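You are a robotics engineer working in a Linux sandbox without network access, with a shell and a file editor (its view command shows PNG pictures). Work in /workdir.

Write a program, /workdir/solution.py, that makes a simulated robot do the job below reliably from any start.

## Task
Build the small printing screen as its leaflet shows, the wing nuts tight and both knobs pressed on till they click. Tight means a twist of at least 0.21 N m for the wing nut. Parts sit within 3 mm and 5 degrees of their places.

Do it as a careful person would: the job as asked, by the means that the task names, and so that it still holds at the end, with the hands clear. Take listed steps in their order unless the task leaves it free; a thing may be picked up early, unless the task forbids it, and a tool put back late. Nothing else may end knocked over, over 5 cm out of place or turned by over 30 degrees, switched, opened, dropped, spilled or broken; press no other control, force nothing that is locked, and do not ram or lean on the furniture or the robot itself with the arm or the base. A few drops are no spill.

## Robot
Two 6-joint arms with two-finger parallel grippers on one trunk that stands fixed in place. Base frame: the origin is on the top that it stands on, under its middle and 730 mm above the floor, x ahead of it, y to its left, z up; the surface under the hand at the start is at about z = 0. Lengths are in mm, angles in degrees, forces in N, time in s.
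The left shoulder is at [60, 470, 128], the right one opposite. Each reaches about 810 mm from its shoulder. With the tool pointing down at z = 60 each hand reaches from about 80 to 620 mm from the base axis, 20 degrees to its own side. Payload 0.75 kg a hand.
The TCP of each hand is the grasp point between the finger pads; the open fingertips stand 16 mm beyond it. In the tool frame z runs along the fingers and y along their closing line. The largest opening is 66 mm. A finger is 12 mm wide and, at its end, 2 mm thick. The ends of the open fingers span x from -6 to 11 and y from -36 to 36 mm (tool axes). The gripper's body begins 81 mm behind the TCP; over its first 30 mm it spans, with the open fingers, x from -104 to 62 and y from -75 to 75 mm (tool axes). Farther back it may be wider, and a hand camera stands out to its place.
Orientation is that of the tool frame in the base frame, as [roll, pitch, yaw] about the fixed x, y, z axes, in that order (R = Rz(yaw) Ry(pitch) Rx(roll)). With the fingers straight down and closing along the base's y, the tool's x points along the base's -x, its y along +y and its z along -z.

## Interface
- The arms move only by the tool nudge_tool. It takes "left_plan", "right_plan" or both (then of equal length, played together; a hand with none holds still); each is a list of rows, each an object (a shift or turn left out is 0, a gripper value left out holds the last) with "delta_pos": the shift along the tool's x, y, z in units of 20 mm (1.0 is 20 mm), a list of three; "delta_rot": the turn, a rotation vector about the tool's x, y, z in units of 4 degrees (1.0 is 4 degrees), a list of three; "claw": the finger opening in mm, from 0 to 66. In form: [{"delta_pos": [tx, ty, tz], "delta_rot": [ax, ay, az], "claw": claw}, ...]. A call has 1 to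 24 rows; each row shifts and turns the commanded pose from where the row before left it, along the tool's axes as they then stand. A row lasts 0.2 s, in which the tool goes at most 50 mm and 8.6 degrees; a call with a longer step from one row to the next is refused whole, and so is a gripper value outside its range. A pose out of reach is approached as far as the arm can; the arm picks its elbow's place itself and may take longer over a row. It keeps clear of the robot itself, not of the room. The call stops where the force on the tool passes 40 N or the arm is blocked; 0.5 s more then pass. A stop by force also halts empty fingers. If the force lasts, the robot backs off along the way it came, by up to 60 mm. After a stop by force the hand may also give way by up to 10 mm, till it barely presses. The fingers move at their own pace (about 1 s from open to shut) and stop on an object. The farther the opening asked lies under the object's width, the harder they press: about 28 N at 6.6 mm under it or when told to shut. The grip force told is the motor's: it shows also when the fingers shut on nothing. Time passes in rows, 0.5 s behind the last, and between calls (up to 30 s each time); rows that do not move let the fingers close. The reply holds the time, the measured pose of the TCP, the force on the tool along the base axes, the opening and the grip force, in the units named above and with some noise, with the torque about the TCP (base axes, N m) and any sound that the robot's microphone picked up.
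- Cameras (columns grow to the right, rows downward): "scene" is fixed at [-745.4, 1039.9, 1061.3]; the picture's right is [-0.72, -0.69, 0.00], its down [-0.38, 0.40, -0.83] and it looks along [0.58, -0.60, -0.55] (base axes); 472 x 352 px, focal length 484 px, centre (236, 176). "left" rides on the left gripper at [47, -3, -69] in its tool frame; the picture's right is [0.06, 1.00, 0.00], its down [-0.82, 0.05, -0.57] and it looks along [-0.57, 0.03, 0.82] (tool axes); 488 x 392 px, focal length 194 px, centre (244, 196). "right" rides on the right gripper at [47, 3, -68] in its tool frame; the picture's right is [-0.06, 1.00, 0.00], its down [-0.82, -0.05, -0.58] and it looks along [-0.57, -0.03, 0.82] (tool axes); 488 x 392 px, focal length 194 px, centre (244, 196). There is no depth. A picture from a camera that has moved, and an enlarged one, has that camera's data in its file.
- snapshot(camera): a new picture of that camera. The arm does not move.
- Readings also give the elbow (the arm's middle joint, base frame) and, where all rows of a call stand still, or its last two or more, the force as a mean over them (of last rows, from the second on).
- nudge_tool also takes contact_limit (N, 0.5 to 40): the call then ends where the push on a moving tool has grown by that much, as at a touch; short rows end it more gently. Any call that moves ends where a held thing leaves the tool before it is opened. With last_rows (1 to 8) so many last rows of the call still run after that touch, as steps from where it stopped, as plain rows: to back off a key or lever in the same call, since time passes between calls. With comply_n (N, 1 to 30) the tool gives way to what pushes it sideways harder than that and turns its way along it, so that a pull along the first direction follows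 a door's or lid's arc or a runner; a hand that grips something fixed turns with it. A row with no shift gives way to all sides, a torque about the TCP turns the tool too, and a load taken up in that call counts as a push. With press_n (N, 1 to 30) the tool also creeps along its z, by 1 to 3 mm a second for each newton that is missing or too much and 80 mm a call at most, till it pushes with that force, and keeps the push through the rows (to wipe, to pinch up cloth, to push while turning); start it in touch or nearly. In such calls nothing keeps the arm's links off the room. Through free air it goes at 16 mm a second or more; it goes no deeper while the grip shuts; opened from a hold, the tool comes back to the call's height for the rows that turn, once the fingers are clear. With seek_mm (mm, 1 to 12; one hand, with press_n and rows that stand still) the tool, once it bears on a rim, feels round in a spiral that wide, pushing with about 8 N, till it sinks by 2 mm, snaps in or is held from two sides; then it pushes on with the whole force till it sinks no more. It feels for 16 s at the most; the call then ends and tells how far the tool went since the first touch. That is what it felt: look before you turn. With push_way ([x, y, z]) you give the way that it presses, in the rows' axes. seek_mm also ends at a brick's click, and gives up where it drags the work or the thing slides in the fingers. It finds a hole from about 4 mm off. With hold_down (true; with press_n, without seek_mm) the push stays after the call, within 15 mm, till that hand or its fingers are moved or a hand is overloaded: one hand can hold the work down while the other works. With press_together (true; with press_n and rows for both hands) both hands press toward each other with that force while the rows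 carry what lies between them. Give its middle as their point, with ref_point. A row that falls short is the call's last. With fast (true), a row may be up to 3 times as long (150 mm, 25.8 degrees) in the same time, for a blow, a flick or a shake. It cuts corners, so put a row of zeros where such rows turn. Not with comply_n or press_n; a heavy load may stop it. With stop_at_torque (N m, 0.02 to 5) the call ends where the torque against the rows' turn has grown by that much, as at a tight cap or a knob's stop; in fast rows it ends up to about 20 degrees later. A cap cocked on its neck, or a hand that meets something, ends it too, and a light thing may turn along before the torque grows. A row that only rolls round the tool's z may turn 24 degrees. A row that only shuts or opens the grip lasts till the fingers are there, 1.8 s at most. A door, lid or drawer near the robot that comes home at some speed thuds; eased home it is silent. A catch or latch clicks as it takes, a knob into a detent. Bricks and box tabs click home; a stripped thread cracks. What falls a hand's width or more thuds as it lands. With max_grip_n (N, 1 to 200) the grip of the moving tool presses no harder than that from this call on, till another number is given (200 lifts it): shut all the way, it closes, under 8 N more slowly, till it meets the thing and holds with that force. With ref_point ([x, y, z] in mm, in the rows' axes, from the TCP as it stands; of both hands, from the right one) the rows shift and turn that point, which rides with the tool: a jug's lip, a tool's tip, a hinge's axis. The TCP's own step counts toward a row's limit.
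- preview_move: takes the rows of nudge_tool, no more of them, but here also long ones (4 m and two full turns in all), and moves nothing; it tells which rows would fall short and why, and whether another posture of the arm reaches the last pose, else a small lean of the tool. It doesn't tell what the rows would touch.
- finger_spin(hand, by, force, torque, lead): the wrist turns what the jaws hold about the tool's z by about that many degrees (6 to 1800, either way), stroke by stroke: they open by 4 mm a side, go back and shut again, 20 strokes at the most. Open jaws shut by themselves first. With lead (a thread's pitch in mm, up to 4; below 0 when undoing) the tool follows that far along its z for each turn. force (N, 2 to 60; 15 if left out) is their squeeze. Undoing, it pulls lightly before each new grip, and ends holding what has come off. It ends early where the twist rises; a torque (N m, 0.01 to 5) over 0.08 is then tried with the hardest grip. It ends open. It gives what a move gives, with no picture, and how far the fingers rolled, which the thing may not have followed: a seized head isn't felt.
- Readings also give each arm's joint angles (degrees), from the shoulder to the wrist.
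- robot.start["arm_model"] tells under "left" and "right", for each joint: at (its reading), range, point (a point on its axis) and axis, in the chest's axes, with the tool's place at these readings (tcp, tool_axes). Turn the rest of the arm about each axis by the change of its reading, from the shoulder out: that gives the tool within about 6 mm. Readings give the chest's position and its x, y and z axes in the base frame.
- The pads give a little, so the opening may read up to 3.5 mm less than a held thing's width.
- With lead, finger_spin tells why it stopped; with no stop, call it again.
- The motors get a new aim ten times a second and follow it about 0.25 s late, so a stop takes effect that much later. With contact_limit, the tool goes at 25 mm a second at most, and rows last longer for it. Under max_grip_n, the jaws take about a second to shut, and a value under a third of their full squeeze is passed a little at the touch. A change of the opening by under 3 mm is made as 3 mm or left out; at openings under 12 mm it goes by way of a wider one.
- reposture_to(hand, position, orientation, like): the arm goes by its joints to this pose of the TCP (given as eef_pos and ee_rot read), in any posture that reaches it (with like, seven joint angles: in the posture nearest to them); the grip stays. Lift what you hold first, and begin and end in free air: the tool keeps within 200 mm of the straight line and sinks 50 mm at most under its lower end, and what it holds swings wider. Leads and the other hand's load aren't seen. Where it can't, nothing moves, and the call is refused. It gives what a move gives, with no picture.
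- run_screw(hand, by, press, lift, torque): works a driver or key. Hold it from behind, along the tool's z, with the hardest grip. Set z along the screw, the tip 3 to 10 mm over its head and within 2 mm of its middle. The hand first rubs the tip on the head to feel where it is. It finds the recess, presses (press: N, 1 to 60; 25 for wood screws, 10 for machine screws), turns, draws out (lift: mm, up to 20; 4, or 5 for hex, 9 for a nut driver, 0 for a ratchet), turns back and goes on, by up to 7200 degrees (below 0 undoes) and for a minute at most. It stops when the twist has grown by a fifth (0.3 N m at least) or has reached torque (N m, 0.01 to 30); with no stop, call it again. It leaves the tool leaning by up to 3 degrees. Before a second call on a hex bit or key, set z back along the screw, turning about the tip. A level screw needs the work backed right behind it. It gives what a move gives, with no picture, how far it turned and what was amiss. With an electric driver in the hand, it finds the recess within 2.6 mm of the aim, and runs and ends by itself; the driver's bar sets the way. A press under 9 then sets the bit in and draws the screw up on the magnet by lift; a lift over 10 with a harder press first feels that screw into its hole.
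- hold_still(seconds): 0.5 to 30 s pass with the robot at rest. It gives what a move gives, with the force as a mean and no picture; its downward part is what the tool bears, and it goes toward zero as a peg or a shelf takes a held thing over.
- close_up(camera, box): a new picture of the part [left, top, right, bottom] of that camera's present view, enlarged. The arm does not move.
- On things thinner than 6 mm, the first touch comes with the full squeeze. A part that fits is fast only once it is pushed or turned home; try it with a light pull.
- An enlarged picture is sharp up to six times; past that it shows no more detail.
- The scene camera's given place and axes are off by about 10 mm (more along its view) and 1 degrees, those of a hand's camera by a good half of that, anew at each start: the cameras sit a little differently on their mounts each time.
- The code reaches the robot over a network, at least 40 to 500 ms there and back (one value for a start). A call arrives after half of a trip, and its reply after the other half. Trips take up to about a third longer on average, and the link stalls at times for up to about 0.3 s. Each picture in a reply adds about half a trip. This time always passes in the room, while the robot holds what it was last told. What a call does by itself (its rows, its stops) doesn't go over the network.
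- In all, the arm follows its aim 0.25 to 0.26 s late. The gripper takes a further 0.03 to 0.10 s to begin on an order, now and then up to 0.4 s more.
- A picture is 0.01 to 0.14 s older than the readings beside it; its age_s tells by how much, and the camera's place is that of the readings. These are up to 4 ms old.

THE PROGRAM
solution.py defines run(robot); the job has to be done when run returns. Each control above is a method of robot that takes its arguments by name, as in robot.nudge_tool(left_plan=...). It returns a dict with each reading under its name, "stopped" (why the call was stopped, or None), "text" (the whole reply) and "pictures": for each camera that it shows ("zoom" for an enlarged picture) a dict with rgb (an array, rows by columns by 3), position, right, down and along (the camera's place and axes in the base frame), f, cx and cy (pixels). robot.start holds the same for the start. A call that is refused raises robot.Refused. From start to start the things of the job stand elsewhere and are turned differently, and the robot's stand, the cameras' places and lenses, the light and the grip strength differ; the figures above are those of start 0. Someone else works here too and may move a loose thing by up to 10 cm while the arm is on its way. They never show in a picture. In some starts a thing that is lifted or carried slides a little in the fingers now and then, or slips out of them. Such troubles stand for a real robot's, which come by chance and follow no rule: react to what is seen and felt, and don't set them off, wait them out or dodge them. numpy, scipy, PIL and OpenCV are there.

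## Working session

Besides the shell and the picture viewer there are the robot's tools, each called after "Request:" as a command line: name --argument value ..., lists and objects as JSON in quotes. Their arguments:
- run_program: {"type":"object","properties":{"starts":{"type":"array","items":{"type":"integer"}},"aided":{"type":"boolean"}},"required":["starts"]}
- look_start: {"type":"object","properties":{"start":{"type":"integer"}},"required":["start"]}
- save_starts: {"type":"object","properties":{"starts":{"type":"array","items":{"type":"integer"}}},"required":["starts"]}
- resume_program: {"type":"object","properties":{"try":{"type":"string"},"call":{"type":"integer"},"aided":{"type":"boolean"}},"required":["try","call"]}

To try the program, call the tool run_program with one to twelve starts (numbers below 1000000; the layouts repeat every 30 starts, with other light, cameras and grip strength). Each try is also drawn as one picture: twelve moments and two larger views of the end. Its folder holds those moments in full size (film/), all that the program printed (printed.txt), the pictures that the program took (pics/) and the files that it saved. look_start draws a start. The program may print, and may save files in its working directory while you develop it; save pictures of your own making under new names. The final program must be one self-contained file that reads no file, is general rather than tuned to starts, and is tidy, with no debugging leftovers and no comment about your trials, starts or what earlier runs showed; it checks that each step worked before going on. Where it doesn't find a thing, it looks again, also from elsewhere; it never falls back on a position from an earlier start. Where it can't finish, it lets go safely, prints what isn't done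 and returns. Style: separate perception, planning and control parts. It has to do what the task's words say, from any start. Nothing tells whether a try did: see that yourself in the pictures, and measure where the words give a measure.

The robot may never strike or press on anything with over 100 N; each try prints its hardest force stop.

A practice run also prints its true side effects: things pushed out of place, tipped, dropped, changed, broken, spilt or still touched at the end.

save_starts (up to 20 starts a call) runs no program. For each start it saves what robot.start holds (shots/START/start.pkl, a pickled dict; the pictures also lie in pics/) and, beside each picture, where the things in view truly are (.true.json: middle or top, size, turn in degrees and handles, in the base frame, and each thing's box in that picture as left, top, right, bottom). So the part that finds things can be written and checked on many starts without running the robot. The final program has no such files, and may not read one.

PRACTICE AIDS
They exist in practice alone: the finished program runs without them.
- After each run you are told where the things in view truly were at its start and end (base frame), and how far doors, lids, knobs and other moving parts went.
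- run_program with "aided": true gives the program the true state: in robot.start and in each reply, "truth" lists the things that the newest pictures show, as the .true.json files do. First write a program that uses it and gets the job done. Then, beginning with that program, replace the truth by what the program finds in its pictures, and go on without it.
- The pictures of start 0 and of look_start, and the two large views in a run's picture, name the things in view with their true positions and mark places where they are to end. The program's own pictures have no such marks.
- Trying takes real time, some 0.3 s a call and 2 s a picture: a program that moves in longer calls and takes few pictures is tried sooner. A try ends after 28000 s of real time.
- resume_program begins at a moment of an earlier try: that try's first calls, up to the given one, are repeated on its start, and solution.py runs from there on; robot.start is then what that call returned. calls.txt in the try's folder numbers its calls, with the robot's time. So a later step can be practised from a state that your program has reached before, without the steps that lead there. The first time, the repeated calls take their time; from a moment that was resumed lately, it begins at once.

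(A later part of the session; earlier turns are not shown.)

```bash
cd /workdir; cat src/e_detect.py src/f_paths.py src/h_arm.py dev/t_survey.py dev/wrap.py dev/dv.py dev/dims.py dev/build.py
```

```text
# ======================================================================================
# Perception: finding the parts
# ======================================================================================

PANEL = panel_model()
STENCIL = Model([Line(flat(rectangle(102, 72), PANEL_TOP))])


def mask_picture(picture, mask):
    """A picture that shows only this mask."""
    data = {"rgb": np.dstack([mask.astype(np.uint8) * 200] * 3), "f": picture.f,
            "cx": picture.centre[0], "cy": picture.centre[1]}
    return Picture(data, picture.camera, picture.blockers)


def stencil_mask(picture):
    """The largest blue patch, with its holes filled."""
    r, g, b = np.moveaxis(cv2.GaussianBlur(picture.rgb, (0, 0), 1).astype(float), 2, 0)
    blue = ((b - r) / (b + r + 10) > 0.23) & (b > 0.95 * g) & (b > 50)
    outlines, _ = cv2.findContours(blue.astype(np.uint8), cv2.RETR_EXTERNAL, cv2.CHAIN_APPROX_NONE)
    mask = np.zeros(blue.shape, np.uint8)
    if outlines:
        cv2.drawContours(mask, [max(outlines, key=cv2.contourArea)], -1, 1, -1)
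    return mask


def pixels_of(mask):
    return np.argwhere(mask)[:, ::-1] + 0.5


def footprint(picture, mask, z):
    """Middle, length, width and heading of the smallest rectangle round a mask laid at height z."""
    X = picture.on_plane(pixels_of(mask), z)[:, :2].astype(np.float32)
    middle, (a, b), angle = cv2.minAreaRect(X)
    return np.array(middle), max(a, b), min(a, b), angle + 90 * (b > a)


def find_panel(picture, spread, guess=None):
    """The panel's pose from its blue stencil and the print on it, or None."""
    mask = stencil_mask(picture)
    if mask.sum() < 400:
        return None
    middle, _, _, angle = footprint(picture, mask, PANEL_TOP)
    starts = [flat_pose(*middle, angle), flat_pose(*middle, angle + 90)] + ([] if guess is None else [guess])
    rough = [fit_model([mask_picture(picture, mask)], STENCIL, T, spread, (40, 25, 12, 6, 3)) for T in starts]
    rough = max(rough, key=lambda fit: fit.quality * fit.count).pose
    fits = [fit_model([picture], PANEL, rough @ pose(rot_z(turn)), spread, (3, 2, 1, 1)) for turn in (0, 180)]
    best = max(fits, key=lambda fit: fit.quality)
    return best if best.quality > 0.6 and best.count > 100 else None
# ======================================================================================
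# Planning: reach and ways
# ======================================================================================


def eased(count):
    """Shares of a way, one for each row, with shorter steps at both ends."""
    steps = np.r_[0.5, np.ones(count - 1), 0.35, 0.15] if count > 1 else np.array([0.6, 0.3, 0.1])
    return np.cumsum(steps) / steps.sum()


def swing_path(side, q0, q1, step=40.0):
    """Joint angles on a way by the joints, raised where the fingertips would dip under both ends."""
    probe = [forward(side, q) for q in np.linspace(q0, q1, 9)]
    moves = np.abs([pose_error(b, a) for a, b in zip(probe, probe[1:])])
    count = 8 * max(np.linalg.norm(moves[:, :3], axis=1).max() / step, np.linalg.norm(moves[:, 3:], axis=1).max() / 7.3)
    path = []
    for t in eased(int(count) + 1):
        q = q0 + t * (q1 - q0)
        T = forward(side, q)
        dip = probe[0][2, 3] + t * (probe[-1][2, 3] - probe[0][2, 3]) - T[2, 3]
        q[1] -= np.degrees(max(dip, 0) / max(radius_of(side, T[:3, 3]), 150))
        path.append(q)
    return path


class Room:
    """What hands and arms must keep off: the table, the robot's trunk, the leaflet and the side wall."""

    HAND = np.array([(x, y, z) for x in (-104, 62) for y in (-75, 75) for z in (-81, -112)]
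                    + [(95, y, z) for y in (-25, 25) for z in (-80, -125)], float)

    def __init__(self):
        self.wall = -575.0

    def clearance(self, side, q):
        T, points, _ = chain(side, q)
        hand = apply(T, self.HAND)
        shoulder_back = SHOULDER[side] + rot_z(q[0]) @ rot_y(q[1]) @ (-25, 0, 320)

        def from_trunk(X):
            return np.hypot(X[:, 0] + 94, np.maximum(np.abs(X[:, 1]) - 183, 0)).min() - 94
        X = np.vstack([hand, apply(T, [(0, 0, FINGERTIP)]), points[3] + (40, 0, 0)])
        leaflet = np.max([np.abs(X[:, 1] - 30) - 270, 545 + 0.55 * X[:, 2] - X[:, 0], X[:, 2] - 290], axis=0)
        return min(hand[:, 2].min() - 4, leaflet.min(),
                   from_trunk(np.linspace(points[2], points[3], 12)) - 126,
                   from_trunk(apply(T, [(-60, 0, -173), (18, 0, -119)])) - 90,
                   hand[:, 1].min() - self.wall - 8, points[3, 1] - self.wall - 60,
                   shoulder_back[1] - self.wall - 15)

    def reachable(self, side, tool, margin=7.0):
        q = solve_joints(side, tool)
        return within_limits(q, margin) and self.clearance(side, q) > margin


def from_shoulder(side, azimuth, radius, z, turn=0.0, lean=0.0):
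    """A tool pose by its bearing (toward the other arm) and distance from the shoulder."""
    azimuth *= -1 if side == "left" else 1
    p = SHOULDER[side] * (1, 1, 0) + rot_z(azimuth) @ (radius, 0, z)
    return tool_pose(p, azimuth + turn, lean)


def bearing(side, p):
    return heading(np.asarray(p)[:2] - SHOULDER[side][:2])


def radius_of(side, p):
    return norm(np.asarray(p)[:2] - SHOULDER[side][:2])


def panel_views(room, side, centre, count=9):
    """Tool poses that show the panel from postures as unlike as may be."""
    options = []
    for turn, lean, bank, distance in itertools.product(range(-150, 151, 50), (-35, -15, 0, 20), (-22, 0, 22), (150, 230)):
        outward = bearing(side, centre)
        R = rot_z(outward) @ rot_y(lean) @ rot_x(bank) @ tool_pose((0, 0, 0), turn)[:3, :3]
        T = pose(R, centre - R @ (47 - 0.13 * (distance + 69), 0, distance))
        if T[2, 3] > 115 and room.reachable(side, T, 12) and apply(T, Room.HAND)[:, 2].min() > 150:
            options.append((solve_joints(side, T), T, distance))
    if not options:
        return []
    scale = np.array([10, 20, 25, 30, 25, 90])
    chosen = [min(options, key=lambda o: abs(o[0][5]) + abs(o[0][3]) + abs(o[0][4] - 65) - o[2])]
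    while len(chosen) < min(count, len(options)):
        chosen.append(max(options, key=lambda o: min(norm((o[0] - c[0]) / scale) for c in chosen)))
    tour = [chosen.pop(0)]
    while chosen:
        tour.append(chosen.pop(int(np.argmin([np.abs(c[0] - tour[-1][0]).sum() for c in chosen]))))
    return [T for _, T, _ in tour]
# ======================================================================================
# Control: one arm
# ======================================================================================


class Blocked(Exception):
    """A move could not be planned, or was stopped on its way."""


def read_pose(reply, side):
    R = Rotation.from_euler("xyz", reply[side + "_ee_rot"], degrees=True).as_matrix()
    return pose(R, reply[side + "_eef_pos"])


class Arm:
    """Moves a hand to true poses, making up for the joints' offsets and their friction."""

    JOINT_SETS = [np.array(s, bool) for s in itertools.product((0, 1), repeat=6) if any(s)]

    def __init__(self, robot, side, room):
        self.robot, self.side, self.room = robot, side, room
        self.take(robot.start)
        self.calibration = Calibration(side, self.read, camera_pose(robot.start["pictures"][side]))
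        self.command = self.read
        self.aim = self.q
        self.sounds = ""

    def take(self, reply):
        self.reply, side = reply, self.side
        self.read = read_pose(reply, side)
        self.gap, self.squeeze = reply[side + "_finger_gap"], reply[side + "_finger_force"]
        rough = np.array(reply[side + "_joint angles"])[[0, 1, 3, 4, 5, 6]] * JOINT_SIGN[side]
        weight = 1 / np.array([0.08, 0.08, 0.08, 0.04, 0.04, 0.04])
        J = jacobian(side, rough) * weight[:, None]
        miss = weight * pose_error(self.read, forward(side, rough))
        self.q = rough + np.linalg.solve(J.T @ J + np.eye(6) / 0.04 ** 2, J.T @ miss)

    @property
    def tool(self):
        return self.calibration.tool(self.q)

    def slack(self, q):
        """Middle and half width of the range of commands within which a joint stays at q."""
        load = gravity_load(self.side, q)
        middle = np.array([0, -0.2, 0, 0, 0, 0]) - load * (0, 0.126, 0.115, 0.7, 0.43, 0)
        return middle, np.array([0.17, 0.23 + 0.081 * abs(load[1]), 0.47, 0.2, 0.28, 0.17])

    def joints(self, tool):
        q = self.calibration.joints(tool)
        if not within_limits(q):
            raise Blocked("a pose is out of reach")
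        return q

    def rows_to(self, aims):
        """Rows for a list of joint commands, split where a step is too long for one row."""
        rows, command, last = [], self.command, self.aim
        for aim in aims:
            for parts in itertools.count(1):
                poses = [command] + [forward(self.side, q) for q in np.linspace(last, aim, parts + 1)[1:]]
                steps = [inverse(a) @ b for a, b in zip(poses, poses[1:])]
                turns = [vector_of(step[:3, :3]) for step in steps]
                if max(norm(step[:3, 3]) for step in steps) < 48 and max(map(norm, turns)) < 8.3:
                    break
                if parts > 60:
                    raise Blocked("the command is too far from the joints")
            rows += [({"delta_pos": (step[:3, 3] / 20).tolist(), "delta_rot": (turn / 4).tolist()}, end, q)
                     for step, turn, end, q in zip(steps, turns, poses[1:], np.linspace(last, aim, parts + 1)[1:])]
            command, last = poses[-1], aim
        return rows

    def play(self, rows, **options):
        reply = self.robot.nudge_tool(**{self.side + "_plan": rows}, **options)
        self.take(reply)
        self.sounds += " ".join(str(value) for key, value in reply.items() if "sound" in key)
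        return reply["stopped"] or ("out of reach" in reply["text"] and "the hand fell short of a pose")

    def send(self, aims, rest=0, claw=None, check=False, **options):
        """Plays joint commands; raises Blocked where the robot stops them."""
        rows = self.rows_to(aims)
        rows += [({}, *(rows[-1][1:] if rows else (self.command, self.aim)))] * rest
        if claw is not None:
            rows[0] = (dict(rows[0][0], claw=float(claw)), *rows[0][1:])
        for k in range(0, len(rows), 24):
            batch = rows[k:k + 24]
            plan = [row for row, _, _ in batch]
            if check and "would fall short" in self.robot.preview_move(**{self.side + "_plan": plan})["text"]:
                raise Blocked("a move would fall short")
            stopped = self.play(plan, **options)
            self.command, self.aim = batch[-1][1:]
            if stopped:
                self.command, self.aim = self.read, self.q
                raise Blocked(stopped)

    def follow(self, path, rest=0, claw=None):
        """Goes through joint readings; each command leads its joint by the friction."""
        aims, last, lead = [], self.q, np.zeros(6)
        for q in path:
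            middle, half = self.slack(q)
            lead = np.where(np.abs(q - last) > 0.02, np.sign(q - last), lead)
            last = np.where(np.abs(q - last) > 0.02, q, last)
            aims.append(q + middle + 0.85 * lead * half)
        self.send(aims, rest, claw, check=norm(path[-1] - self.q) > 8)

    def sync(self):
        """Makes the robot's command known, by a short move up in free air."""
        goal = shift(z=15) @ self.read
        turn = Rotation.from_matrix(goal[:3, :3]).as_euler("xyz", degrees=True)
        self.take(self.robot.reposture_to(hand=self.side, position=goal[:3, 3].tolist(), orientation=turn.tolist(),
                                          like=list(self.reply[self.side + "_joint angles"])))
        self.command, self.aim = goal, solve_joints(self.side, goal)

    def line(self, goal, step=10.0, rest=0, claw=None):
        """A straight move that slows down toward its end."""
        start = self.tool
        miss = pose_error(goal, start)
        count = int(np.ceil(max(norm(miss[:3]) / step, norm(miss[3:]) / 5, 1)))
        self.follow([self.joints(blend(start, goal, t)) for t in eased(count)], rest, claw)

    def swing(self, goal, step=40.0, rest=0, claw=None):
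        """A move round the shoulder, for long ways at a safe height."""
        path = swing_path(self.side, self.q, self.joints(goal), step)
        ends = min(self.room.clearance(self.side, q) for q in (self.q, path[-1]))
        if min(self.room.clearance(self.side, q) for q in path) < min(ends, 0) - 5:
            raise Blocked("no clear way to a pose")
        self.follow(path, rest, claw)

    def lift_to(self, z, step=15.0):
        tool = self.tool
        if tool[2, 3] < z - 3:
            self.line(shift(z=z - tool[2, 3]) @ tool, step)

    def settle(self, goal, across=0.5, height=1.0, tilt=1.2, yaw=1.0, tries=6):
        """Nudges the fewest and finest joints till the tool is within these limits of the goal."""
        limits = np.array([across, across, height, tilt, tilt, yaw])
        extra, joints = np.zeros((2, 6)), np.arange(6)
        for attempt in range(tries + 1):
            miss = pose_error(goal, self.tool) / limits
            worst = max(norm(miss[:2]), abs(miss[2]), norm(miss[3:5]), abs(miss[5]))
            if worst < 1 or attempt == tries:
                return worst
            J = jacobian(self.side, self.q) / limits[:, None]
            turn = min((self.joint_step(J, miss, chosen) for chosen in self.JOINT_SETS), key=lambda s: s[0])[1]
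            way, start = np.sign(turn), self.q
            middle, half = self.slack(start)
            edge = start + middle + way * (half + extra[(way > 0) * 1, joints])
            count = int(np.clip(np.ceil(np.abs(turn).max() / 0.3), 1, 6))
            self.send([edge + 0.9 * turn * t for t in np.arange(1, count + 1) / count], rest=1)
            gone = (self.q - start) * way
            short = np.abs(turn) - gone
            extra[(way > 0) * 1, joints] += np.abs(way) * np.where(
                gone < 0.03, np.clip(0.7 * short, 0.05, 0.2), np.clip(0.5 * short, -0.15, 0.15))

    @staticmethod
    def joint_step(J, miss, chosen):
        """The turn of the chosen joints that best removes a miss, and the miss to be expected after it."""
        turn = np.zeros(6)
        turn[chosen] = np.linalg.solve(J[:, chosen].T @ J[:, chosen] + 0.05 * np.eye(chosen.sum()),
                                       J[:, chosen].T @ miss)
        scatter = np.minimum(0.1, 0.04 + 0.4 * np.abs(turn)) * chosen * np.linalg.norm(J, axis=0)
        return np.sum((J @ turn - miss) ** 2) + np.sum(scatter ** 2), turn

    def set_grip(self, opening, force=200.0):
        stopped = self.play([{"claw": float(opening)}, {}], max_grip_n=force)
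        if stopped:
            self.command, self.aim = self.read, self.q
        return self.gap

    def picture_of(self, data, blockers=()):
        q = self.calibration.joints_of_picture(data)
        tool = self.calibration.tool(q)
        picture = Picture(data, tool @ self.calibration.mount(), finger_blockers(tool, self.gap) + list(blockers))
        picture.q, picture.tool = q, tool
        return picture

    def look(self):
        return self.picture_of(self.robot.snapshot(camera=self.side)["pictures"][self.side])

    def enlarged(self, points, camera):
        """The data of a close-up that holds these points, as seen from this camera pose."""
        data = self.robot.start["pictures"][self.side]
        size = np.array(data["rgb"].shape[1::-1], float)
        Y = apply(inverse(camera), points)
        uv = np.clip(data["f"] * Y[:, :2] / np.maximum(Y[:, 2:], 1) + (data["cx"], data["cy"]), 0, size)
        half = size / 2 * np.clip(((uv.max(0) - uv.min(0) + 6) / size).max(), 1 / 6, 1)
        middle = np.clip((uv.max(0) + uv.min(0)) / 2, half, size - half)
        box = np.r_[middle - half, middle + half].tolist()
        return self.robot.close_up(camera=self.side, box=box)["pictures"]["zoom"]

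    def look_closely(self, points):
        return self.picture_of(self.enlarged(points, self.tool @ self.calibration.mount()))
import pickle,time
def run(robot):
    room=Room(); arms={s:Arm(robot,s,room) for s in ('left','right')}; log=dict(cal=[],survey=[],truth=[],fing={})
    pics=robot.start['pictures']; best=None
    for name,d in pics.items():
        pic=Picture(d,camera_pose(d)); m=stencil_mask(pic)
        if m.sum()>100:
            mid,a,b,ang=footprint(pic,m,2)
            if best is None or a*b>best[0] and a<260: best=(a*b,mid)
    centre=np.r_[best[1],0]
    park={s:from_shoulder(s,12,320,250) for s in arms}
    for A in arms.values():
        A.sync(); A.swing(park[A.side],claw=36)
    cals=[A.calibration for A in arms.values()]; S=[]; panel=None
    for A in arms.values():
        views=panel_views(room,A.side,centre)
        for k,T in enumerate(views):
            try: A.swing(T,rest=1,claw=66 if k else 36)
            except Blocked as e: print('blocked',e); A.sync(); continue
            if k==0:
                d=A.enlarged(np.array([(x,y,z) for x,z in ((26,16),(-22,5)) for y in (-42,42)]),A.calibration.given_mount)
                ql=A.calibration.fit_mount(d,A.gap); log['fing'][A.side]=(d,A.gap,ql); A.set_grip(66)
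            d=robot.snapshot(camera=A.side); log['truth']+=d.get('truth',[]); d=d['pictures'][A.side]; pic=A.picture_of(d)
            f=find_panel(pic,(4,4,4,30,30,20),panel); log['cal'].append((A.side,d,A.gap,f and f.quality))
            if f:
                S.append(Sighting(A.calibration,pic.q,pic.camera,f)); panel,miss=calibrate(cals,S)
        A.swing(park[A.side])
    print('fing',[round(v[2],2) for v in log['fing'].values()],'views',len(S),'/',len(log['cal']),'miss max %.1f'%miss.max(),'panel',np.round([*panel[:2,3],yaw_of(panel)],1))
    for A in arms.values():
        for az,r,lean in ((8,290,-14),(8,390,0),(8,480,12),(33,480,12),(60,480,12),(66,390,0),(37,390,0),(37,290,-14),(66,290,-14)):
            try: A.swing(from_shoulder(A.side,az,r,220,0,lean),rest=1)
            except Blocked as e: print('blocked',az,r,e); continue
            d=robot.snapshot(camera=A.side); log['truth']+=d.get('truth',[]); log['survey'].append((A.side,d['pictures'][A.side],A.gap))
        A.swing(park[A.side])
    log['cals']={s:(A.calibration.given_mount,A.calibration.seen_mount,A.calibration.errors) for s,A in arms.items()}; log['panel']=panel
    pickle.dump(log,open('log.pkl','wb'))
import pickle as _pk, traceback as _tb
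class _Proxy:
    def __init__(s,r): s._r=r; s.start=r.start; s.Refused=r.Refused; s.log=[]; s.f=open('replies.txt','w')
    def __getattr__(s,name):
        fn=getattr(s._r,name)
        def call(**kw):
            r=fn(**kw); s.log.append((name,kw,{k:v for k,v in r.items() if k!='pictures'}))
            if name not in('snapshot','close_up'):
                keep=[l for l in r['text'].split('\n') if not any(l.startswith(p) for p in ('left_','right_','chest','clock'))]
                side='left' if 'left_plan' in kw or kw.get('hand')=='left' else 'right'
                s.f.write(f"{len(s.log)} {name} {side} t={r.get('clock')} rows={len(kw.get(side+'_plan',[]))} { {k:v for k,v in kw.items() if 'plan' not in k} } p={r.get(side+'_eef_pos')} F={r.get(side+'_contact_force')} M={r.get(side+'_moment')} gap={r.get(side+'_finger_gap')} {r.get(side+'_finger_force')} {[l[:300] for l in keep if 'allow a turn' not in l and not l.startswith('truth')]}\n"); s.f.flush()
            return r
        return call
_run=run
def run(robot):
    P=_Proxy(robot); globals()['PROXY']=P
    try: _run(P)
    except Exception: print(_tb.format_exc()[-700:])
    finally: _pk.dump(P.log,open('calls.pkl','wb'))
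import sys,pickle,json,glob,time,os,subprocess
subprocess.run(['python3','/workdir/dev/build.py','lib'])
sys.path.insert(0,'/workdir/dev')
from sol import *
np.set_printoptions(precision=2,suppress=True,linewidth=200)
def load(png):
    d=json.load(open(png[:-4]+'.json')); d['rgb']=cv2.imread(png)[...,::-1]; return d
def draw(pic,items,k=2,blockers=(),gamma=.8,img=None):
    if img is None:
        img=cv2.resize((255*(pic.rgb[...,::-1]/255.)**gamma).astype(np.uint8),None,fx=k,fy=k,interpolation=cv2.INTER_CUBIC)
    for j,(m,T) in enumerate(items):
        X,al,w=edge_samples(pic,m,T,blockers)
        for p in pic.project(apply(T,X)): cv2.circle(img,tuple(int(round((v*k-.5)*16)) for v in p),14,[(0,0,255),(255,0,255),(0,255,255),(255,80,0)][j%4],-1,cv2.LINE_AA,4)
    return img
def sheet(ims,cols,out='/workdir/pics/m.png',scale=1):
    h=max(i.shape[0] for i in ims);w=max(i.shape[1] for i in ims)
    S=np.zeros((h*((len(ims)+cols-1)//cols),w*cols,3),np.uint8)
    for k,i in enumerate(ims): S[k//cols*h:k//cols*h+i.shape[0],k%cols*w:k%cols*w+i.shape[1]]=i
    cv2.imwrite(out,cv2.resize(S,None,fx=scale,fy=scale,interpolation=cv2.INTER_AREA))
def read_pose(r,s): return pose(Rotation.from_euler('xyz',r[s+'_ee_rot'],degrees=True).as_matrix(),r[s+'_eef_pos'])
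def cal_of(L,side):
    c=Calibration(side,np.eye(4),L['cals'][side][0]); c.seen_mount,c.errors=L['cals'][side][1:]; return c
def pic_of(c,d,gap):
    q=c.joints_of_picture(d); T=c.tool(q); p=Picture(d,T@c.mount(),finger_blockers(T,gap)); p.q,p.tool,p.side=q,T,c.side; return p
def survey(folder):
    L=pickle.load(open(folder+'/log.pkl','rb')); C={s:cal_of(L,s) for s in ('left','right')}
    truth={}
    for t in L['truth']:
        if 'centre' in t: truth[t['name'],tuple(t['centre'])]=t
    return [pic_of(C[s],d,g) for s,d,g in L['survey']],list(truth.values()),L
SURVEYS=sorted(glob.glob('/workdir/runs/019_start*'))+['/workdir/runs/018_start0','/workdir/runs/018_start3']
import sys; sys.path.insert(0,'/workdir/dev')
from dv import *
from scipy.optimize import minimize
_,truth,L=survey('runs/018_start0'); C={s:cal_of(L,s) for s in ('left','right')}
def Z(n,side): return pic_of(C[side],load(f'runs/007_start0/pics/{n:03d}_zoom.png'),66)
LYING=pose(rot_x(90),(0,0,7))
def centre(p,z): return p.on_plane(p.size/2,z)
def best(p,m,starts,spread=(1,1,10,8,8,2)):
    fs=[fit_model([p],m,T,spread,(6,4,2.5,1.5,1,.5)) for T in starts]; return max(fs,key=lambda f:f.quality)
def cost(p,m,T):
    X,al,w=edge_samples(p,m,T,(),600); W=apply(T,X); e,n,c=match_edges(p,W,al@T[:3,:3].T,7); r=((e-p.project(W))*n).sum(1)
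    return (w*np.where(c>.3,np.log1p((r/.8)**2),3)).sum()/w.sum()
def tune(make,x0,obs,spread,it=250):
    obs=[list(o) for o in obs]
    def f(x):
        m=make(x); return np.mean([cost(p,m,fit_model([p],m,T,spread,(.5,.3),prior).pose) for p,T,prior in obs])
    x=np.array(x0,float)
    for step in (.5,.25,.12,.06):
        c=f(x)
        for rep in range(2):
            for k in range(len(x)):
                for s in (step,-step):
                    y=x.copy(); y[k]+=s; cy=f(y)
                    if cy<c: x,c=y,cy; break
            for o in obs: o[1]=fit_model([o[0]],make(x),o[1],spread,(.5,.3),o[2]).pose
    print(x,round(c,3)); return x,obs
if __name__=='__main__':
    ims=[]
    def show(p,m,f): ims.append(draw(p,[(m,f.pose)],1)); print(round(f.quality,2),f.count,f.pose[:3,3],vector_of(f.pose[:3,:3]))
    for n in (4,10):
        p=Z(n,'right'); c=centre(p,7); m=nut_model()
        show(p,m,best(p,m,[flat_pose(c[0],c[1],a)@shift(y=9)@LYING for a in range(0,360,30)],(10,10,20,8,8,2)))
    p=Z(15,'right'); m=knob_model(); show(p,m,best(p,m,[shift(*centre(p,15)[:2])]))
    p=Z(19,'right'); m=PANEL; show(p,m,best(p,m,[L['panel']]))
    for n in (24,27):
        p=Z(n,'right'); m=bar_model(100,10,True); show(p,m,best(p,m,[flat_pose(205+dx,-179+dy,25) for dx in (-4,0,4) for dy in (-4,0,4)],(1,1,2,8,8,2)))
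    p=Z(32,'left'); m=washer_model(); show(p,m,best(p,m,[shift(*centre(p,19)[:2],17)]))
    for n in (36,40):
        p=Z(n,'left'); m=bar_model(130,0,False); show(p,m,best(p,m,[flat_pose(412+dx,227+dy,0) for dx in (-4,0,4) for dy in (-4,0,4)],(1,1,2,8,8,2)))
    sheet(ims,3)
import sys,glob
parts=sorted(glob.glob('/workdir/src/*.py'))
extra=[a for a in sys.argv[1:] if a.endswith('.py')]
txt='\n\n'.join(open(p).read().rstrip('\n')+'\n' for p in parts)
open('/workdir/dev/sol.py','w').write(txt)
for e in extra: txt+='\n\n'+open(e).read()
if 'lib' not in sys.argv: open('/workdir/solution.py','w').write(txt)
```

View /workdir/start0/pics/000_scene.png

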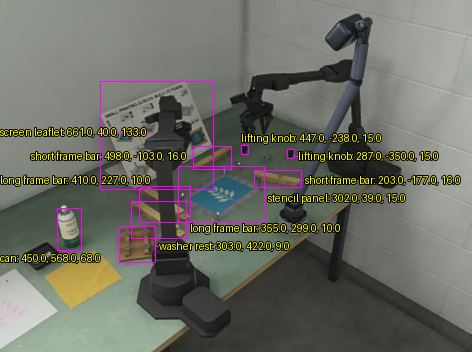

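```bash
cd /workdir; ls runs; ls runs/007_start0/pics | head -60; ls pics; python3 - <<'E'
import json
t=json.load(open('shots/0/pics/000_scene.true.json')) if False else None
import glob
print(glob.glob('shots/0/*'),glob.glob('shots/0/pics/*'))
for f in glob.glob('shots/0/pics/*scene.true.json'):
    d=json.load(open(f)); 
    for x in (d if isinstance(d,list) else d['things']): print(x)
E
```

```text
002_start1
004_start0
005_start0
006_start0
007_start0
008_start0
008_start1
008_start2
009_start0
009_start1
009_start2
009_start3
010_start0
010_start5
011_start0
012_start0
012_start7
013_start7
014_start0
014_start1
014_start2
014_start3
015_start0
015_start26
015_start3
016_start0
017_start0
018_start0
018_start26
018_start3
019_start1
019_start14
019_start19
019_start2
019_start25
019_start26
019_start4
019_start7
019_start9
000_left.json
000_left.png
000_right.json
000_right.png
000_scene.json
000_scene.png
003_right.json
003_right.png
004_zoom.json
004_zoom.png
009_right.json
009_right.png
010_zoom.json
010_zoom.png
014_right.json
014_right.png
015_zoom.json
015_zoom.png
018_right.json
018_right.png
019_zoom.json
019_zoom.png
023_right.json
023_right.png
024_zoom.json
024_zoom.png
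026_right.json
026_right.png
027_zoom.json
027_zoom.png
031_left.json
031_left.png
032_zoom.json
032_zoom.png
035_left.json
035_left.png
036_zoom.json
036_zoom.png
039_left.json
039_left.png
040_zoom.json
040_zoom.png
m.png
['shots/0/start.pkl', 'shots/0/pics'] ['shots/0/pics/000_scene.png', 'shots/0/pics/000_left.json', 'shots/0/pics/000_left.png', 'shots/0/pics/000_scene.json', 'shots/0/pics/000_scene.true.json', 'shots/0/pics/000_right.true.json', 'shots/0/pics/000_right.png', 'shots/0/pics/000_left.true.json', 'shots/0/pics/000_right.json']
{'name': 'stencil panel', 'centre': [302.0, 39.0, 15.0], 'size': [260.0, 200.0, 30.0], 'yaw': -86.0, 'tilt': 0, 'foot_top_z': [0.0, 30.0], 'box': [178, 166, 264, 222]}
{'name': 'long frame bar', 'centre': [410.0, 227.0, 10.0], 'size': [260.0, 28.0, 20.0], 'yaw': 0.0, 'tilt': 0, 'foot_top_z': [0.0, 20.0], 'box': [139, 186, 190, 222]}
{'name': 'short frame bar', 'centre': [203.0, -177.0, 16.0], 'size': [200.0, 28.0, 32.0], 'yaw': 25.0, 'tilt': 0, 'foot_top_z': [0.0, 32.0], 'box': [254, 170, 301, 187]}
{'name': 'long frame bar', 'centre': [355.0, 299.0, 10.0], 'size': [260.0, 28.0, 20.0], 'yaw': 2.0, 'tilt': 0, 'foot_top_z': [0.0, 20.0], 'box': [131, 201, 186, 238]}
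{'name': 'short frame bar', 'centre': [498.0, -103.0, 16.0], 'size': [200.0, 28.0, 32.0], 'yaw': 93.0, 'tilt': 0, 'foot_top_z': [0.0, 32.0], 'box': [193, 146, 231, 169]}
{'name': 'washer', 'centre': [257.0, 419.0, 18.0], 'size': [22.0, 22.0, 2.0], 'yaw': -126.0, 'tilt': 0, 'foot_top_z': [17.0, 20.0]}
{'name': 'washer', 'centre': [349.0, 426.0, 18.0], 'size': [22.0, 22.0, 2.0], 'yaw': -126.0, 'tilt': 0, 'foot_top_z': [17.0, 20.0]}
{'name': 'washer', 'centre': [314.0, 378.0, 18.0], 'size': [22.0, 22.0, 2.0], 'yaw': -126.0, 'tilt': 0, 'foot_top_z': [17.0, 20.0]}
{'name': 'lifting knob', 'centre': [287.0, -350.0, 15.0], 'size': [28.0, 28.0, 30.0], 'yaw': 67.0, 'tilt': 0, 'foot_top_z': [0.0, 30.0], 'box': [287, 149, 294, 158]}
{'name': 'lifting knob', 'centre': [447.0, -238.0, 15.0], 'size': [28.0, 28.0, 30.0], 'yaw': -149.0, 'tilt': 0, 'foot_top_z': [0.0, 30.0], 'box': [241, 145, 248, 154]}
{'name': 'wing nut', 'centre': [398.0, -145.0, 7.0], 'size': [33.0, 14.0, 18.0], 'yaw': 154.0, 'tilt': 90, 'foot_top_z': [0.0, 14.0]}
{'name': 'wing nut', 'centre': [415.0, -447.0, 7.0], 'size': [33.0, 14.0, 18.0], 'yaw': 91.0, 'tilt': 90, 'foot_top_z': [0.0, 14.0]}
{'name': 'wing nut', 'centre': [341.0, -263.0, 7.0], 'size': [33.0, 14.0, 18.0], 'yaw': -162.0, 'tilt': 90, 'foot_top_z': [0.0, 14.0]}
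{'name': 'washer rest', 'centre': [303.0, 422.0, 9.0], 'size': [110.0, 150.0, 17.0], 'yaw': -126.0, 'tilt': 0, 'foot_top_z': [0.0, 17.0], 'box': [119, 226, 155, 262]}
{'name': 'screen leaflet', 'centre': [661.0, 40.0, 133.0], 'size': [420.0, 193.0, 265.0], 'yaw': -88.0, 'tilt': 0, 'foot_top_z': [0.0, 265.0], 'box': [100, 81, 213, 189]}
{'name': 'can', 'centre': [450.0, 568.0, 68.0], 'size': [51.0, 51.0, 135.0], 'yaw': -90.0, 'tilt': 0, 'foot_top_z': [0.0, 135.0], 'box': [57, 208, 81, 250]}
```

```bash
cd /workdir; python3 - <<'E'
import cv2,sys
sys.path.insert(0,'dev')
from dv import *
ims=[(255*(cv2.imread(f'runs/007_start0/pics/{n:03d}_zoom.png')/255.)**.8).astype(np.uint8) for n in (4,10,15,19,24,27,32,36,40)]
print(ims[0].shape)
sheet(ims,3)
E
```

```text
(392, 488, 3)
```

View /workdir/pics/m.png

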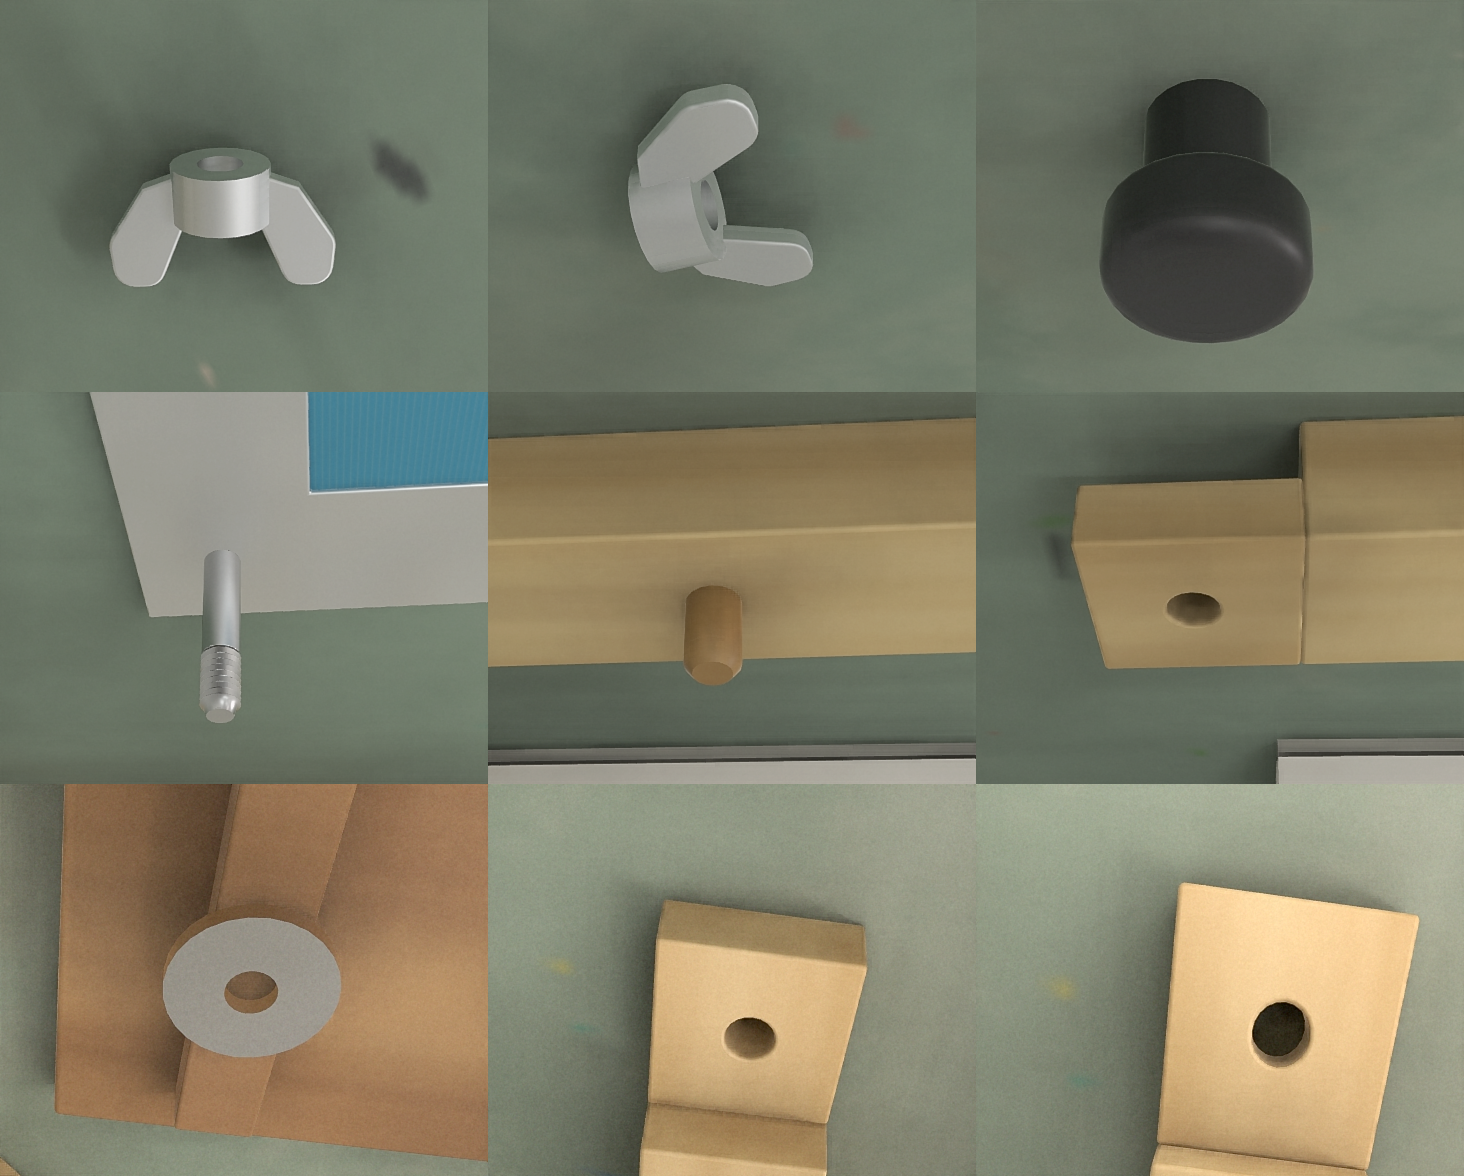

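```bash
cd /workdir; cat > dev/dims2.py <<'E'
import sys; sys.path.insert(0,'/workdir/dev')
from dims import *
ims=[]
def mk(x):
    wing=[(5.0,x[2]),(x[3],x[4]),(x[5],x[6]),(x[7],x[8]),(x[9],x[10]),(x[11],x[12]),(x[13],x[14]),(x[15],x[16]),(x[17],x[18])]
    return nut_model(wing,x[0],x[1],x[19],x[20])
x0=[7,8,1.0,10.3,2.0,16.2,11.3,16.3,14,15.2,17,13,17.9,10.8,17.7,9.3,16.5,5,8,3,1.4]
obs=[]
for n in (4,10):
    p=Z(n,'right'); c=centre(p,7); m=mk(x0)
    f=best(p,m,[flat_pose(c[0],c[1],a)@shift(y=9)@LYING for a in range(0,360,30)],(10,10,20,8,8,2))
    obs.append((p,f.pose,f.pose)); print(f.quality,vector_of(f.pose[:3,:3]),f.pose[:3,:3])
x,obs=tune(mk,x0,obs,(10,10,20,8,8,2))
for p,T,_ in obs:
    f=fit_model([p],mk(x),T,(10,10,20,8,8,2),(.5,.3)); print(f.quality,f.pose); ims.append(draw(p,[(mk(x),f.pose)],2))
sheet(ims,2,scale=.8)
E
time python3 dev/dims2.py
```

```text
0.7864102380354828 [ 26.05 112.62 113.  ] [[-0.9  -0.    0.44]
 [ 0.44 -0.    0.9 ]
 [ 0.    1.    0.  ]]
0.8072697159725043 [  17.71 -117.67 -117.97] [[-0.95  0.   -0.3 ]
 [-0.3  -0.    0.95]
 [ 0.    1.    0.  ]]
[ 6.88  8.    1.25 10.66  2.93 16.2  11.11 15.99 14.87 15.2  17.   13.5  17.9  10.23 17.7   9.18 17.13  4.88  7.38  3.06  1.28] 0.357
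0.93979669624838 [[  -0.9     0.01    0.43  394.84]
 [   0.43    0.      0.9  -156.41]
 [   0.01    1.     -0.     10.35]
 [   0.      0.      0.      1.  ]]
0.9161163397935147 [[  -0.95   -0.     -0.3   341.76]
 [  -0.3    -0.      0.95 -275.08]
 [  -0.01    1.      0.      9.54]
 [   0.      0.      0.      1.  ]]
real	0m12.672s
user	0m12.682s
sys	0m0.164s
```

View /workdir/pics/m.png

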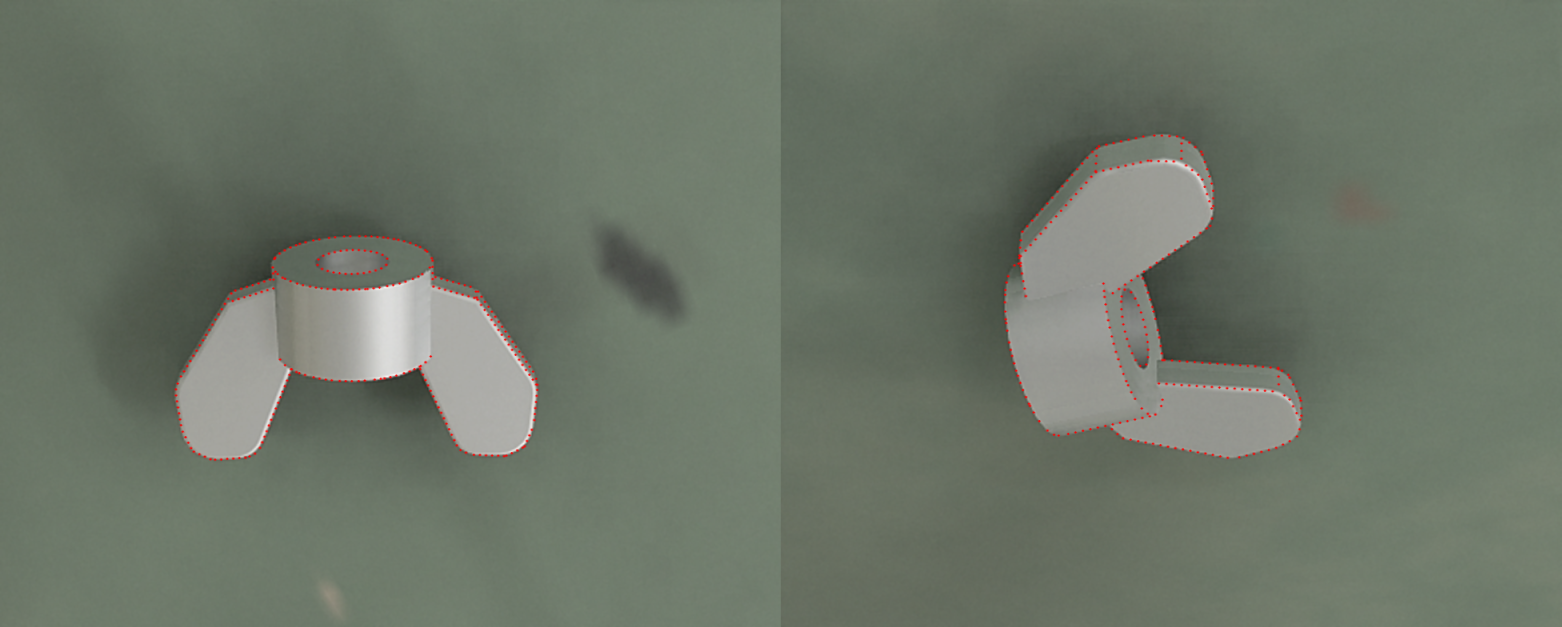

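```bash
cd /workdir; python3 - <<'E'
import re
s=open('src/b_models.py').read()
s=s.replace("NUT_WING = [(5.5, 1.5), (10.5, 2.5), (15.5, 10.5), (16.3, 14), (15.2, 17), (12, 17.8), (9.3, 16.5), (4.5, 8)]",
"NUT_WING = [(5.1, 1.3), (10.8, 3), (16.5, 11.3), (16.3, 15), (15.4, 17.1), (13.7, 18), (10.5, 17.9), (9.3, 17.2), (5, 7.5)]")
s=s.replace("def nut_model(wing=NUT_WING, radius=7.0, boss=9.0, hole=3.0, half=1.25):","def nut_model(wing=NUT_WING, radius=7.0, boss=8.0, hole=3.1, half=1.3):")
open('src/b_models.py','w').write(s)
E
cat > dev/dims3.py <<'E'
import sys; sys.path.insert(0,'/workdir/dev')
from dims import *
ims=[]
def go(mk,x0,obs,spread):
    x,obs=tune(mk,x0,obs,spread)
    for p,T,_ in obs:
        f=fit_model([p],mk(x),T,spread,(.5,.3)); print(round(f.quality,2),f.pose[:3,3],vector_of(f.pose[:3,:3])); ims.append(draw(p,[(mk(x),f.pose)],1))
p=Z(15,'right'); m=knob_model(); f=best(p,m,[shift(*centre(p,15)[:2])],(1,1,10,8,8,5))
go(lambda x:knob_model(x[0],x[1],14,x[2],30),[9,16,2.5],[(p,f.pose,f.pose)],(1,1,10,8,8,5))
p=Z(32,'left'); m=washer_model(); f=best(p,m,[shift(*centre(p,19)[:2],17)],(1,1,10,8,8,5))
go(lambda x:washer_model(11,x[0],x[1]),[3.3,2.5],[(p,f.pose,f.pose)],(1,1,10,8,8,5))
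obs=[]
for n in (36,40):
    p=Z(n,'left'); m=bar_model(130,0,False); f=best(p,m,[flat_pose(412+dx,227+dy,0) for dx in (-4,0,4) for dy in (-4,0,4)],(1,1,2,8,8,5)); obs.append((p,f.pose,f.pose))
go(lambda x:bar_model(130,0,False,abs(x[0]),x[1]),[.8,3.6],obs,(1,1,2,8,8,5))
obs=[]
for n in (24,27):
    p=Z(n,'right'); m=bar_model(100,10,True); f=best(p,m,[flat_pose(498+dx,-106+dy,93) for dx in (-4,0,4) for dy in (-4,0,4)],(1,1,2,8,8,5)); obs.append((p,f.pose,f.pose))
go(lambda x:bar_model(100,10,True,abs(x[0]),x[1]),[.8,3.6],obs,(1,1,2,8,8,5))
def pm(x):
    return Model([box(130,100,0,x[0],crease=0,weight=1),Line(flat(rectangle(x[1]+30,x[1]),x[0])),turned([(x[2],x[0]),(x[2],30-x[3]),(x[4],30)],116,86,24,crease=.5),turned([(x[2],x[0]),(x[2],30-x[3]),(x[4],30)],-116,86,24,crease=.5),turned([(x[2],x[0]),(x[2],30-x[3]),(x[4],30)],116,-86,24,crease=.5),turned([(x[2],x[0]),(x[2],30-x[3]),(x[4],30)],-116,-86,24,crease=.5)])
p=Z(19,'right'); f=best(p,PANEL,[L['panel']],(1,1,2,8,8,5))
go(pm,[2,72,3,1,2],[(p,f.pose,f.pose)],(1,1,2,8,8,5))
sheet(ims,4,scale=.9)
E
time python3 dev/dims3.py
```

```text
[ 8.87 16.25  3.37] 0.305
0.96 [ 286.32 -352.43    0.72] [ 0.06 -0.32 -1.42]
[3.36 2.56] 0.473
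0.87 [316.19 375.89  18.17] [ 0.06 -0.46  0.61]
[1.42 3.6 ] 0.185
0.97 [410.84 225.27   2.32] [ 0.13 -0.42 -0.45]
0.97 [411.62 224.84   2.87] [-0.27 -0.48 -0.58]
[1.05 3.6 ] 0.34
0.93 [ 499.12 -106.86    1.15] [ 0.77 -0.01 93.28]
0.9 [ 498.88 -107.16    1.71] [-1.04 -0.9  92.83]
[ 1.5  71.87  3.    1.88  2.5 ] 0.221
0.95 [304.64  35.17   0.78] [  0.25  -0.11 -85.82]
real	0m13.256s
user	0m13.238s
sys	0m0.216s
```

View /workdir/pics/m.png

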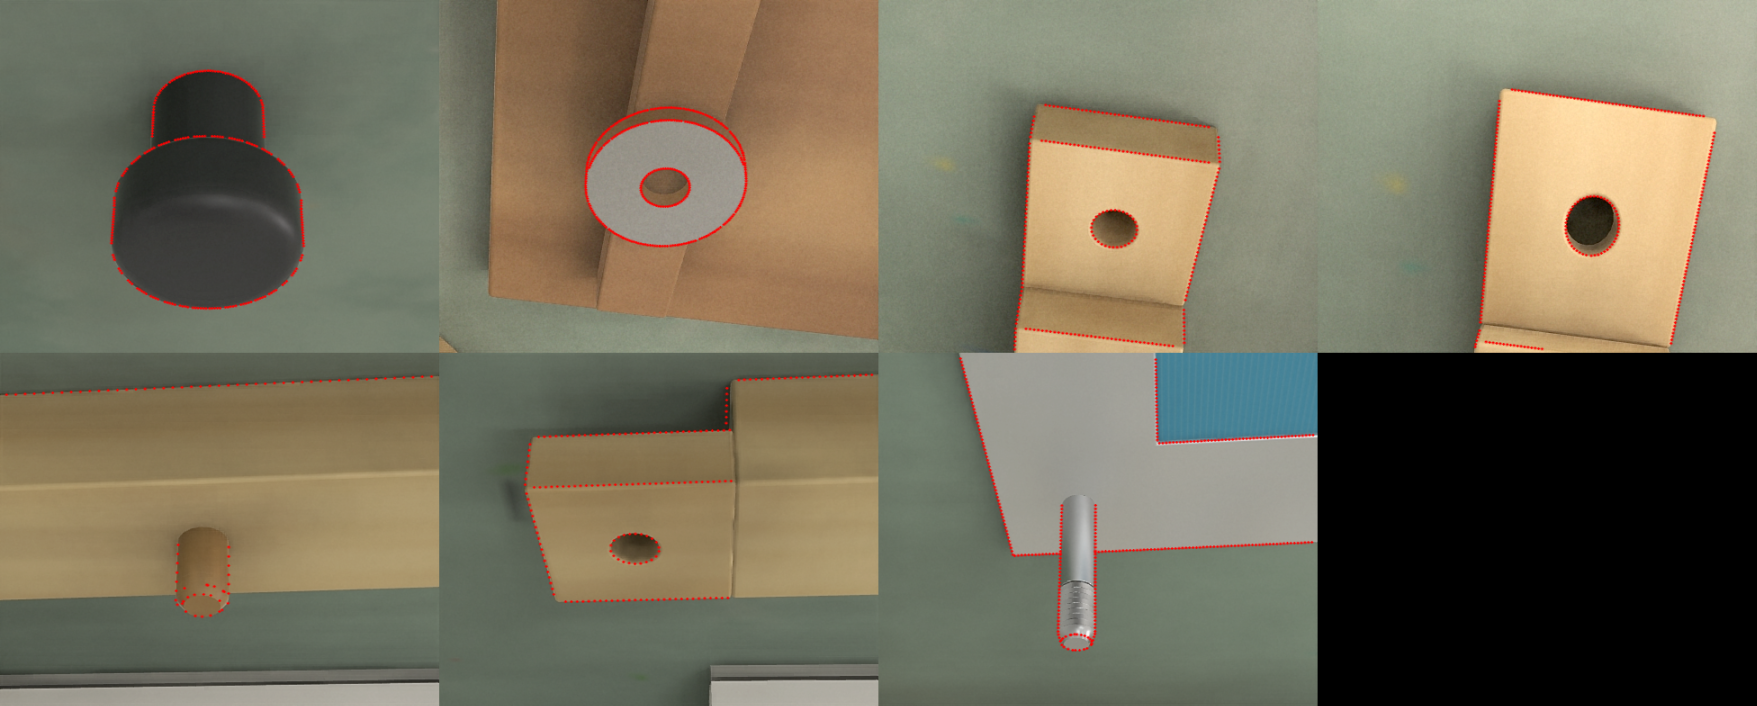

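```bash
cd /workdir; python3 - <<'E'
s=open('src/b_models.py').read()
s=s.replace("PANEL_TOP, STUD_TOP = 2.0, 30.0","PANEL_TOP, STUD_TOP = 1.5, 30.0")
s=s.replace("(3, STUD_TOP - 1), (2, STUD_TOP)","(3, STUD_TOP - 1.7), (2, STUD_TOP)")
s=s.replace('''def bar_model(half, low, peg, rounding=0.8, hole=3.6):''','''def bar_model(half, low, peg, rounding=1.0, hole=3.6, lap=28.3, width=14.0):''')
s=s.replace('''    pieces = [box(half, 14, low, low + 10, rounding, crease=0.4),
              box(half - 28, 14, 0, BAR_HEIGHT, rounding, crease=0.4)]
    for x in (14 - half, half - 14):
        pieces += [Line(''','''    pieces = [box(half - lap, width, 0, BAR_HEIGHT, rounding, crease=0.4)]
    for x in (14 - half, half - 14):
        pieces += [box(14, width, low, low + 10, rounding, x, crease=0.4),
                   Line(''')
s=s.replace("def knob_model(neck=9.0, low=16.0, head=14.0, rounding=2.5, top=30.0):","def knob_model(neck=8.9, low=16.2, head=14.0, rounding=3.3, top=30.0):")
s=s.replace("hole=3.3, height=WASHER","hole=3.35, height=WASHER")
open('src/b_models.py','w').write(s)
E
cat > dev/layouts.py <<'E'
import sys; sys.path.insert(0,'/workdir/dev')
from dv import *
def layout(n):
    T={}
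    for f in glob.glob(f'/workdir/shots/{n}/pics/*.true.json'):
        d=json.load(open(f))
        for t in (d if isinstance(d,list) else d['things']):
            if 'centre' in t: T[t['name'],tuple(t['centre'])]=t
    return list(T.values())
COL={'stencil panel':(200,120,0),'long frame bar':(0,140,220),'short frame bar':(0,200,120),'washer':(90,90,90),'wing nut':(0,0,255),'lifting knob':(0,0,0),'washer rest':(30,60,130)}
def plan_view(things,k=.25,extra=()):
    im=np.full((int(800*k),int(1400*k),3),255,np.uint8)
    P=lambda x,y:(int((700-y)*k),int((750-x)*k))
    for s,sg in (('left',-1),('right',1)):
        c=SHOULDER[s]; pts=[P(*(c+rot_z(sg*a)@(r,0,0))[:2]) for r,A in ((545,range(-40,76,5)),(200,range(75,-41,-5))) for a in A]
        cv2.polylines(im,[np.array(pts)],True,(200,200,200),1)
    for t in things:
        T=flat_pose(*t['centre'][:2],t['yaw']); pts=apply(T,flat(rectangle(t['size'][0]/2,t['size'][1]/2),0))
        a=np.array([P(*p[:2]) for p in pts]); c=COL.get(t['name'],(160,160,160))
        cv2.fillPoly(im,[a],c) if t['size'][1]<40 else cv2.polylines(im,[a],True,c,1)
    for poly,c in extra: cv2.polylines(im,[np.array([P(*p[:2]) for p in poly])],True,c,1)
    cv2.rectangle(im,(0,0),im.shape[1::-1],(0,0,0),1)
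    return im
if __name__=='__main__':
    ims=[]
    for n in range(30):
        im=plan_view(layout(n)); cv2.putText(im,str(n),(3,14),0,.5,(0,0,0)); ims.append(im)
    sheet(ims,5)
E
python3 dev/layouts.py
```

```text
Traceback (most recent call last):
  File "/workdir/dev/layouts.py", line 27, in <module>
    im=plan_view(layout(n)); cv2.putText(im,str(n),(3,14),0,.5,(0,0,0)); ims.append(im)
  File "/workdir/dev/layouts.py", line 18, in plan_view
    T=flat_pose(*t['centre'][:2],t['yaw']); pts=apply(T,flat(rectangle(t['size'][0]/2,t['size'][1]/2),0))
                                 ~^^^^^^^
KeyError: 'yaw'
```

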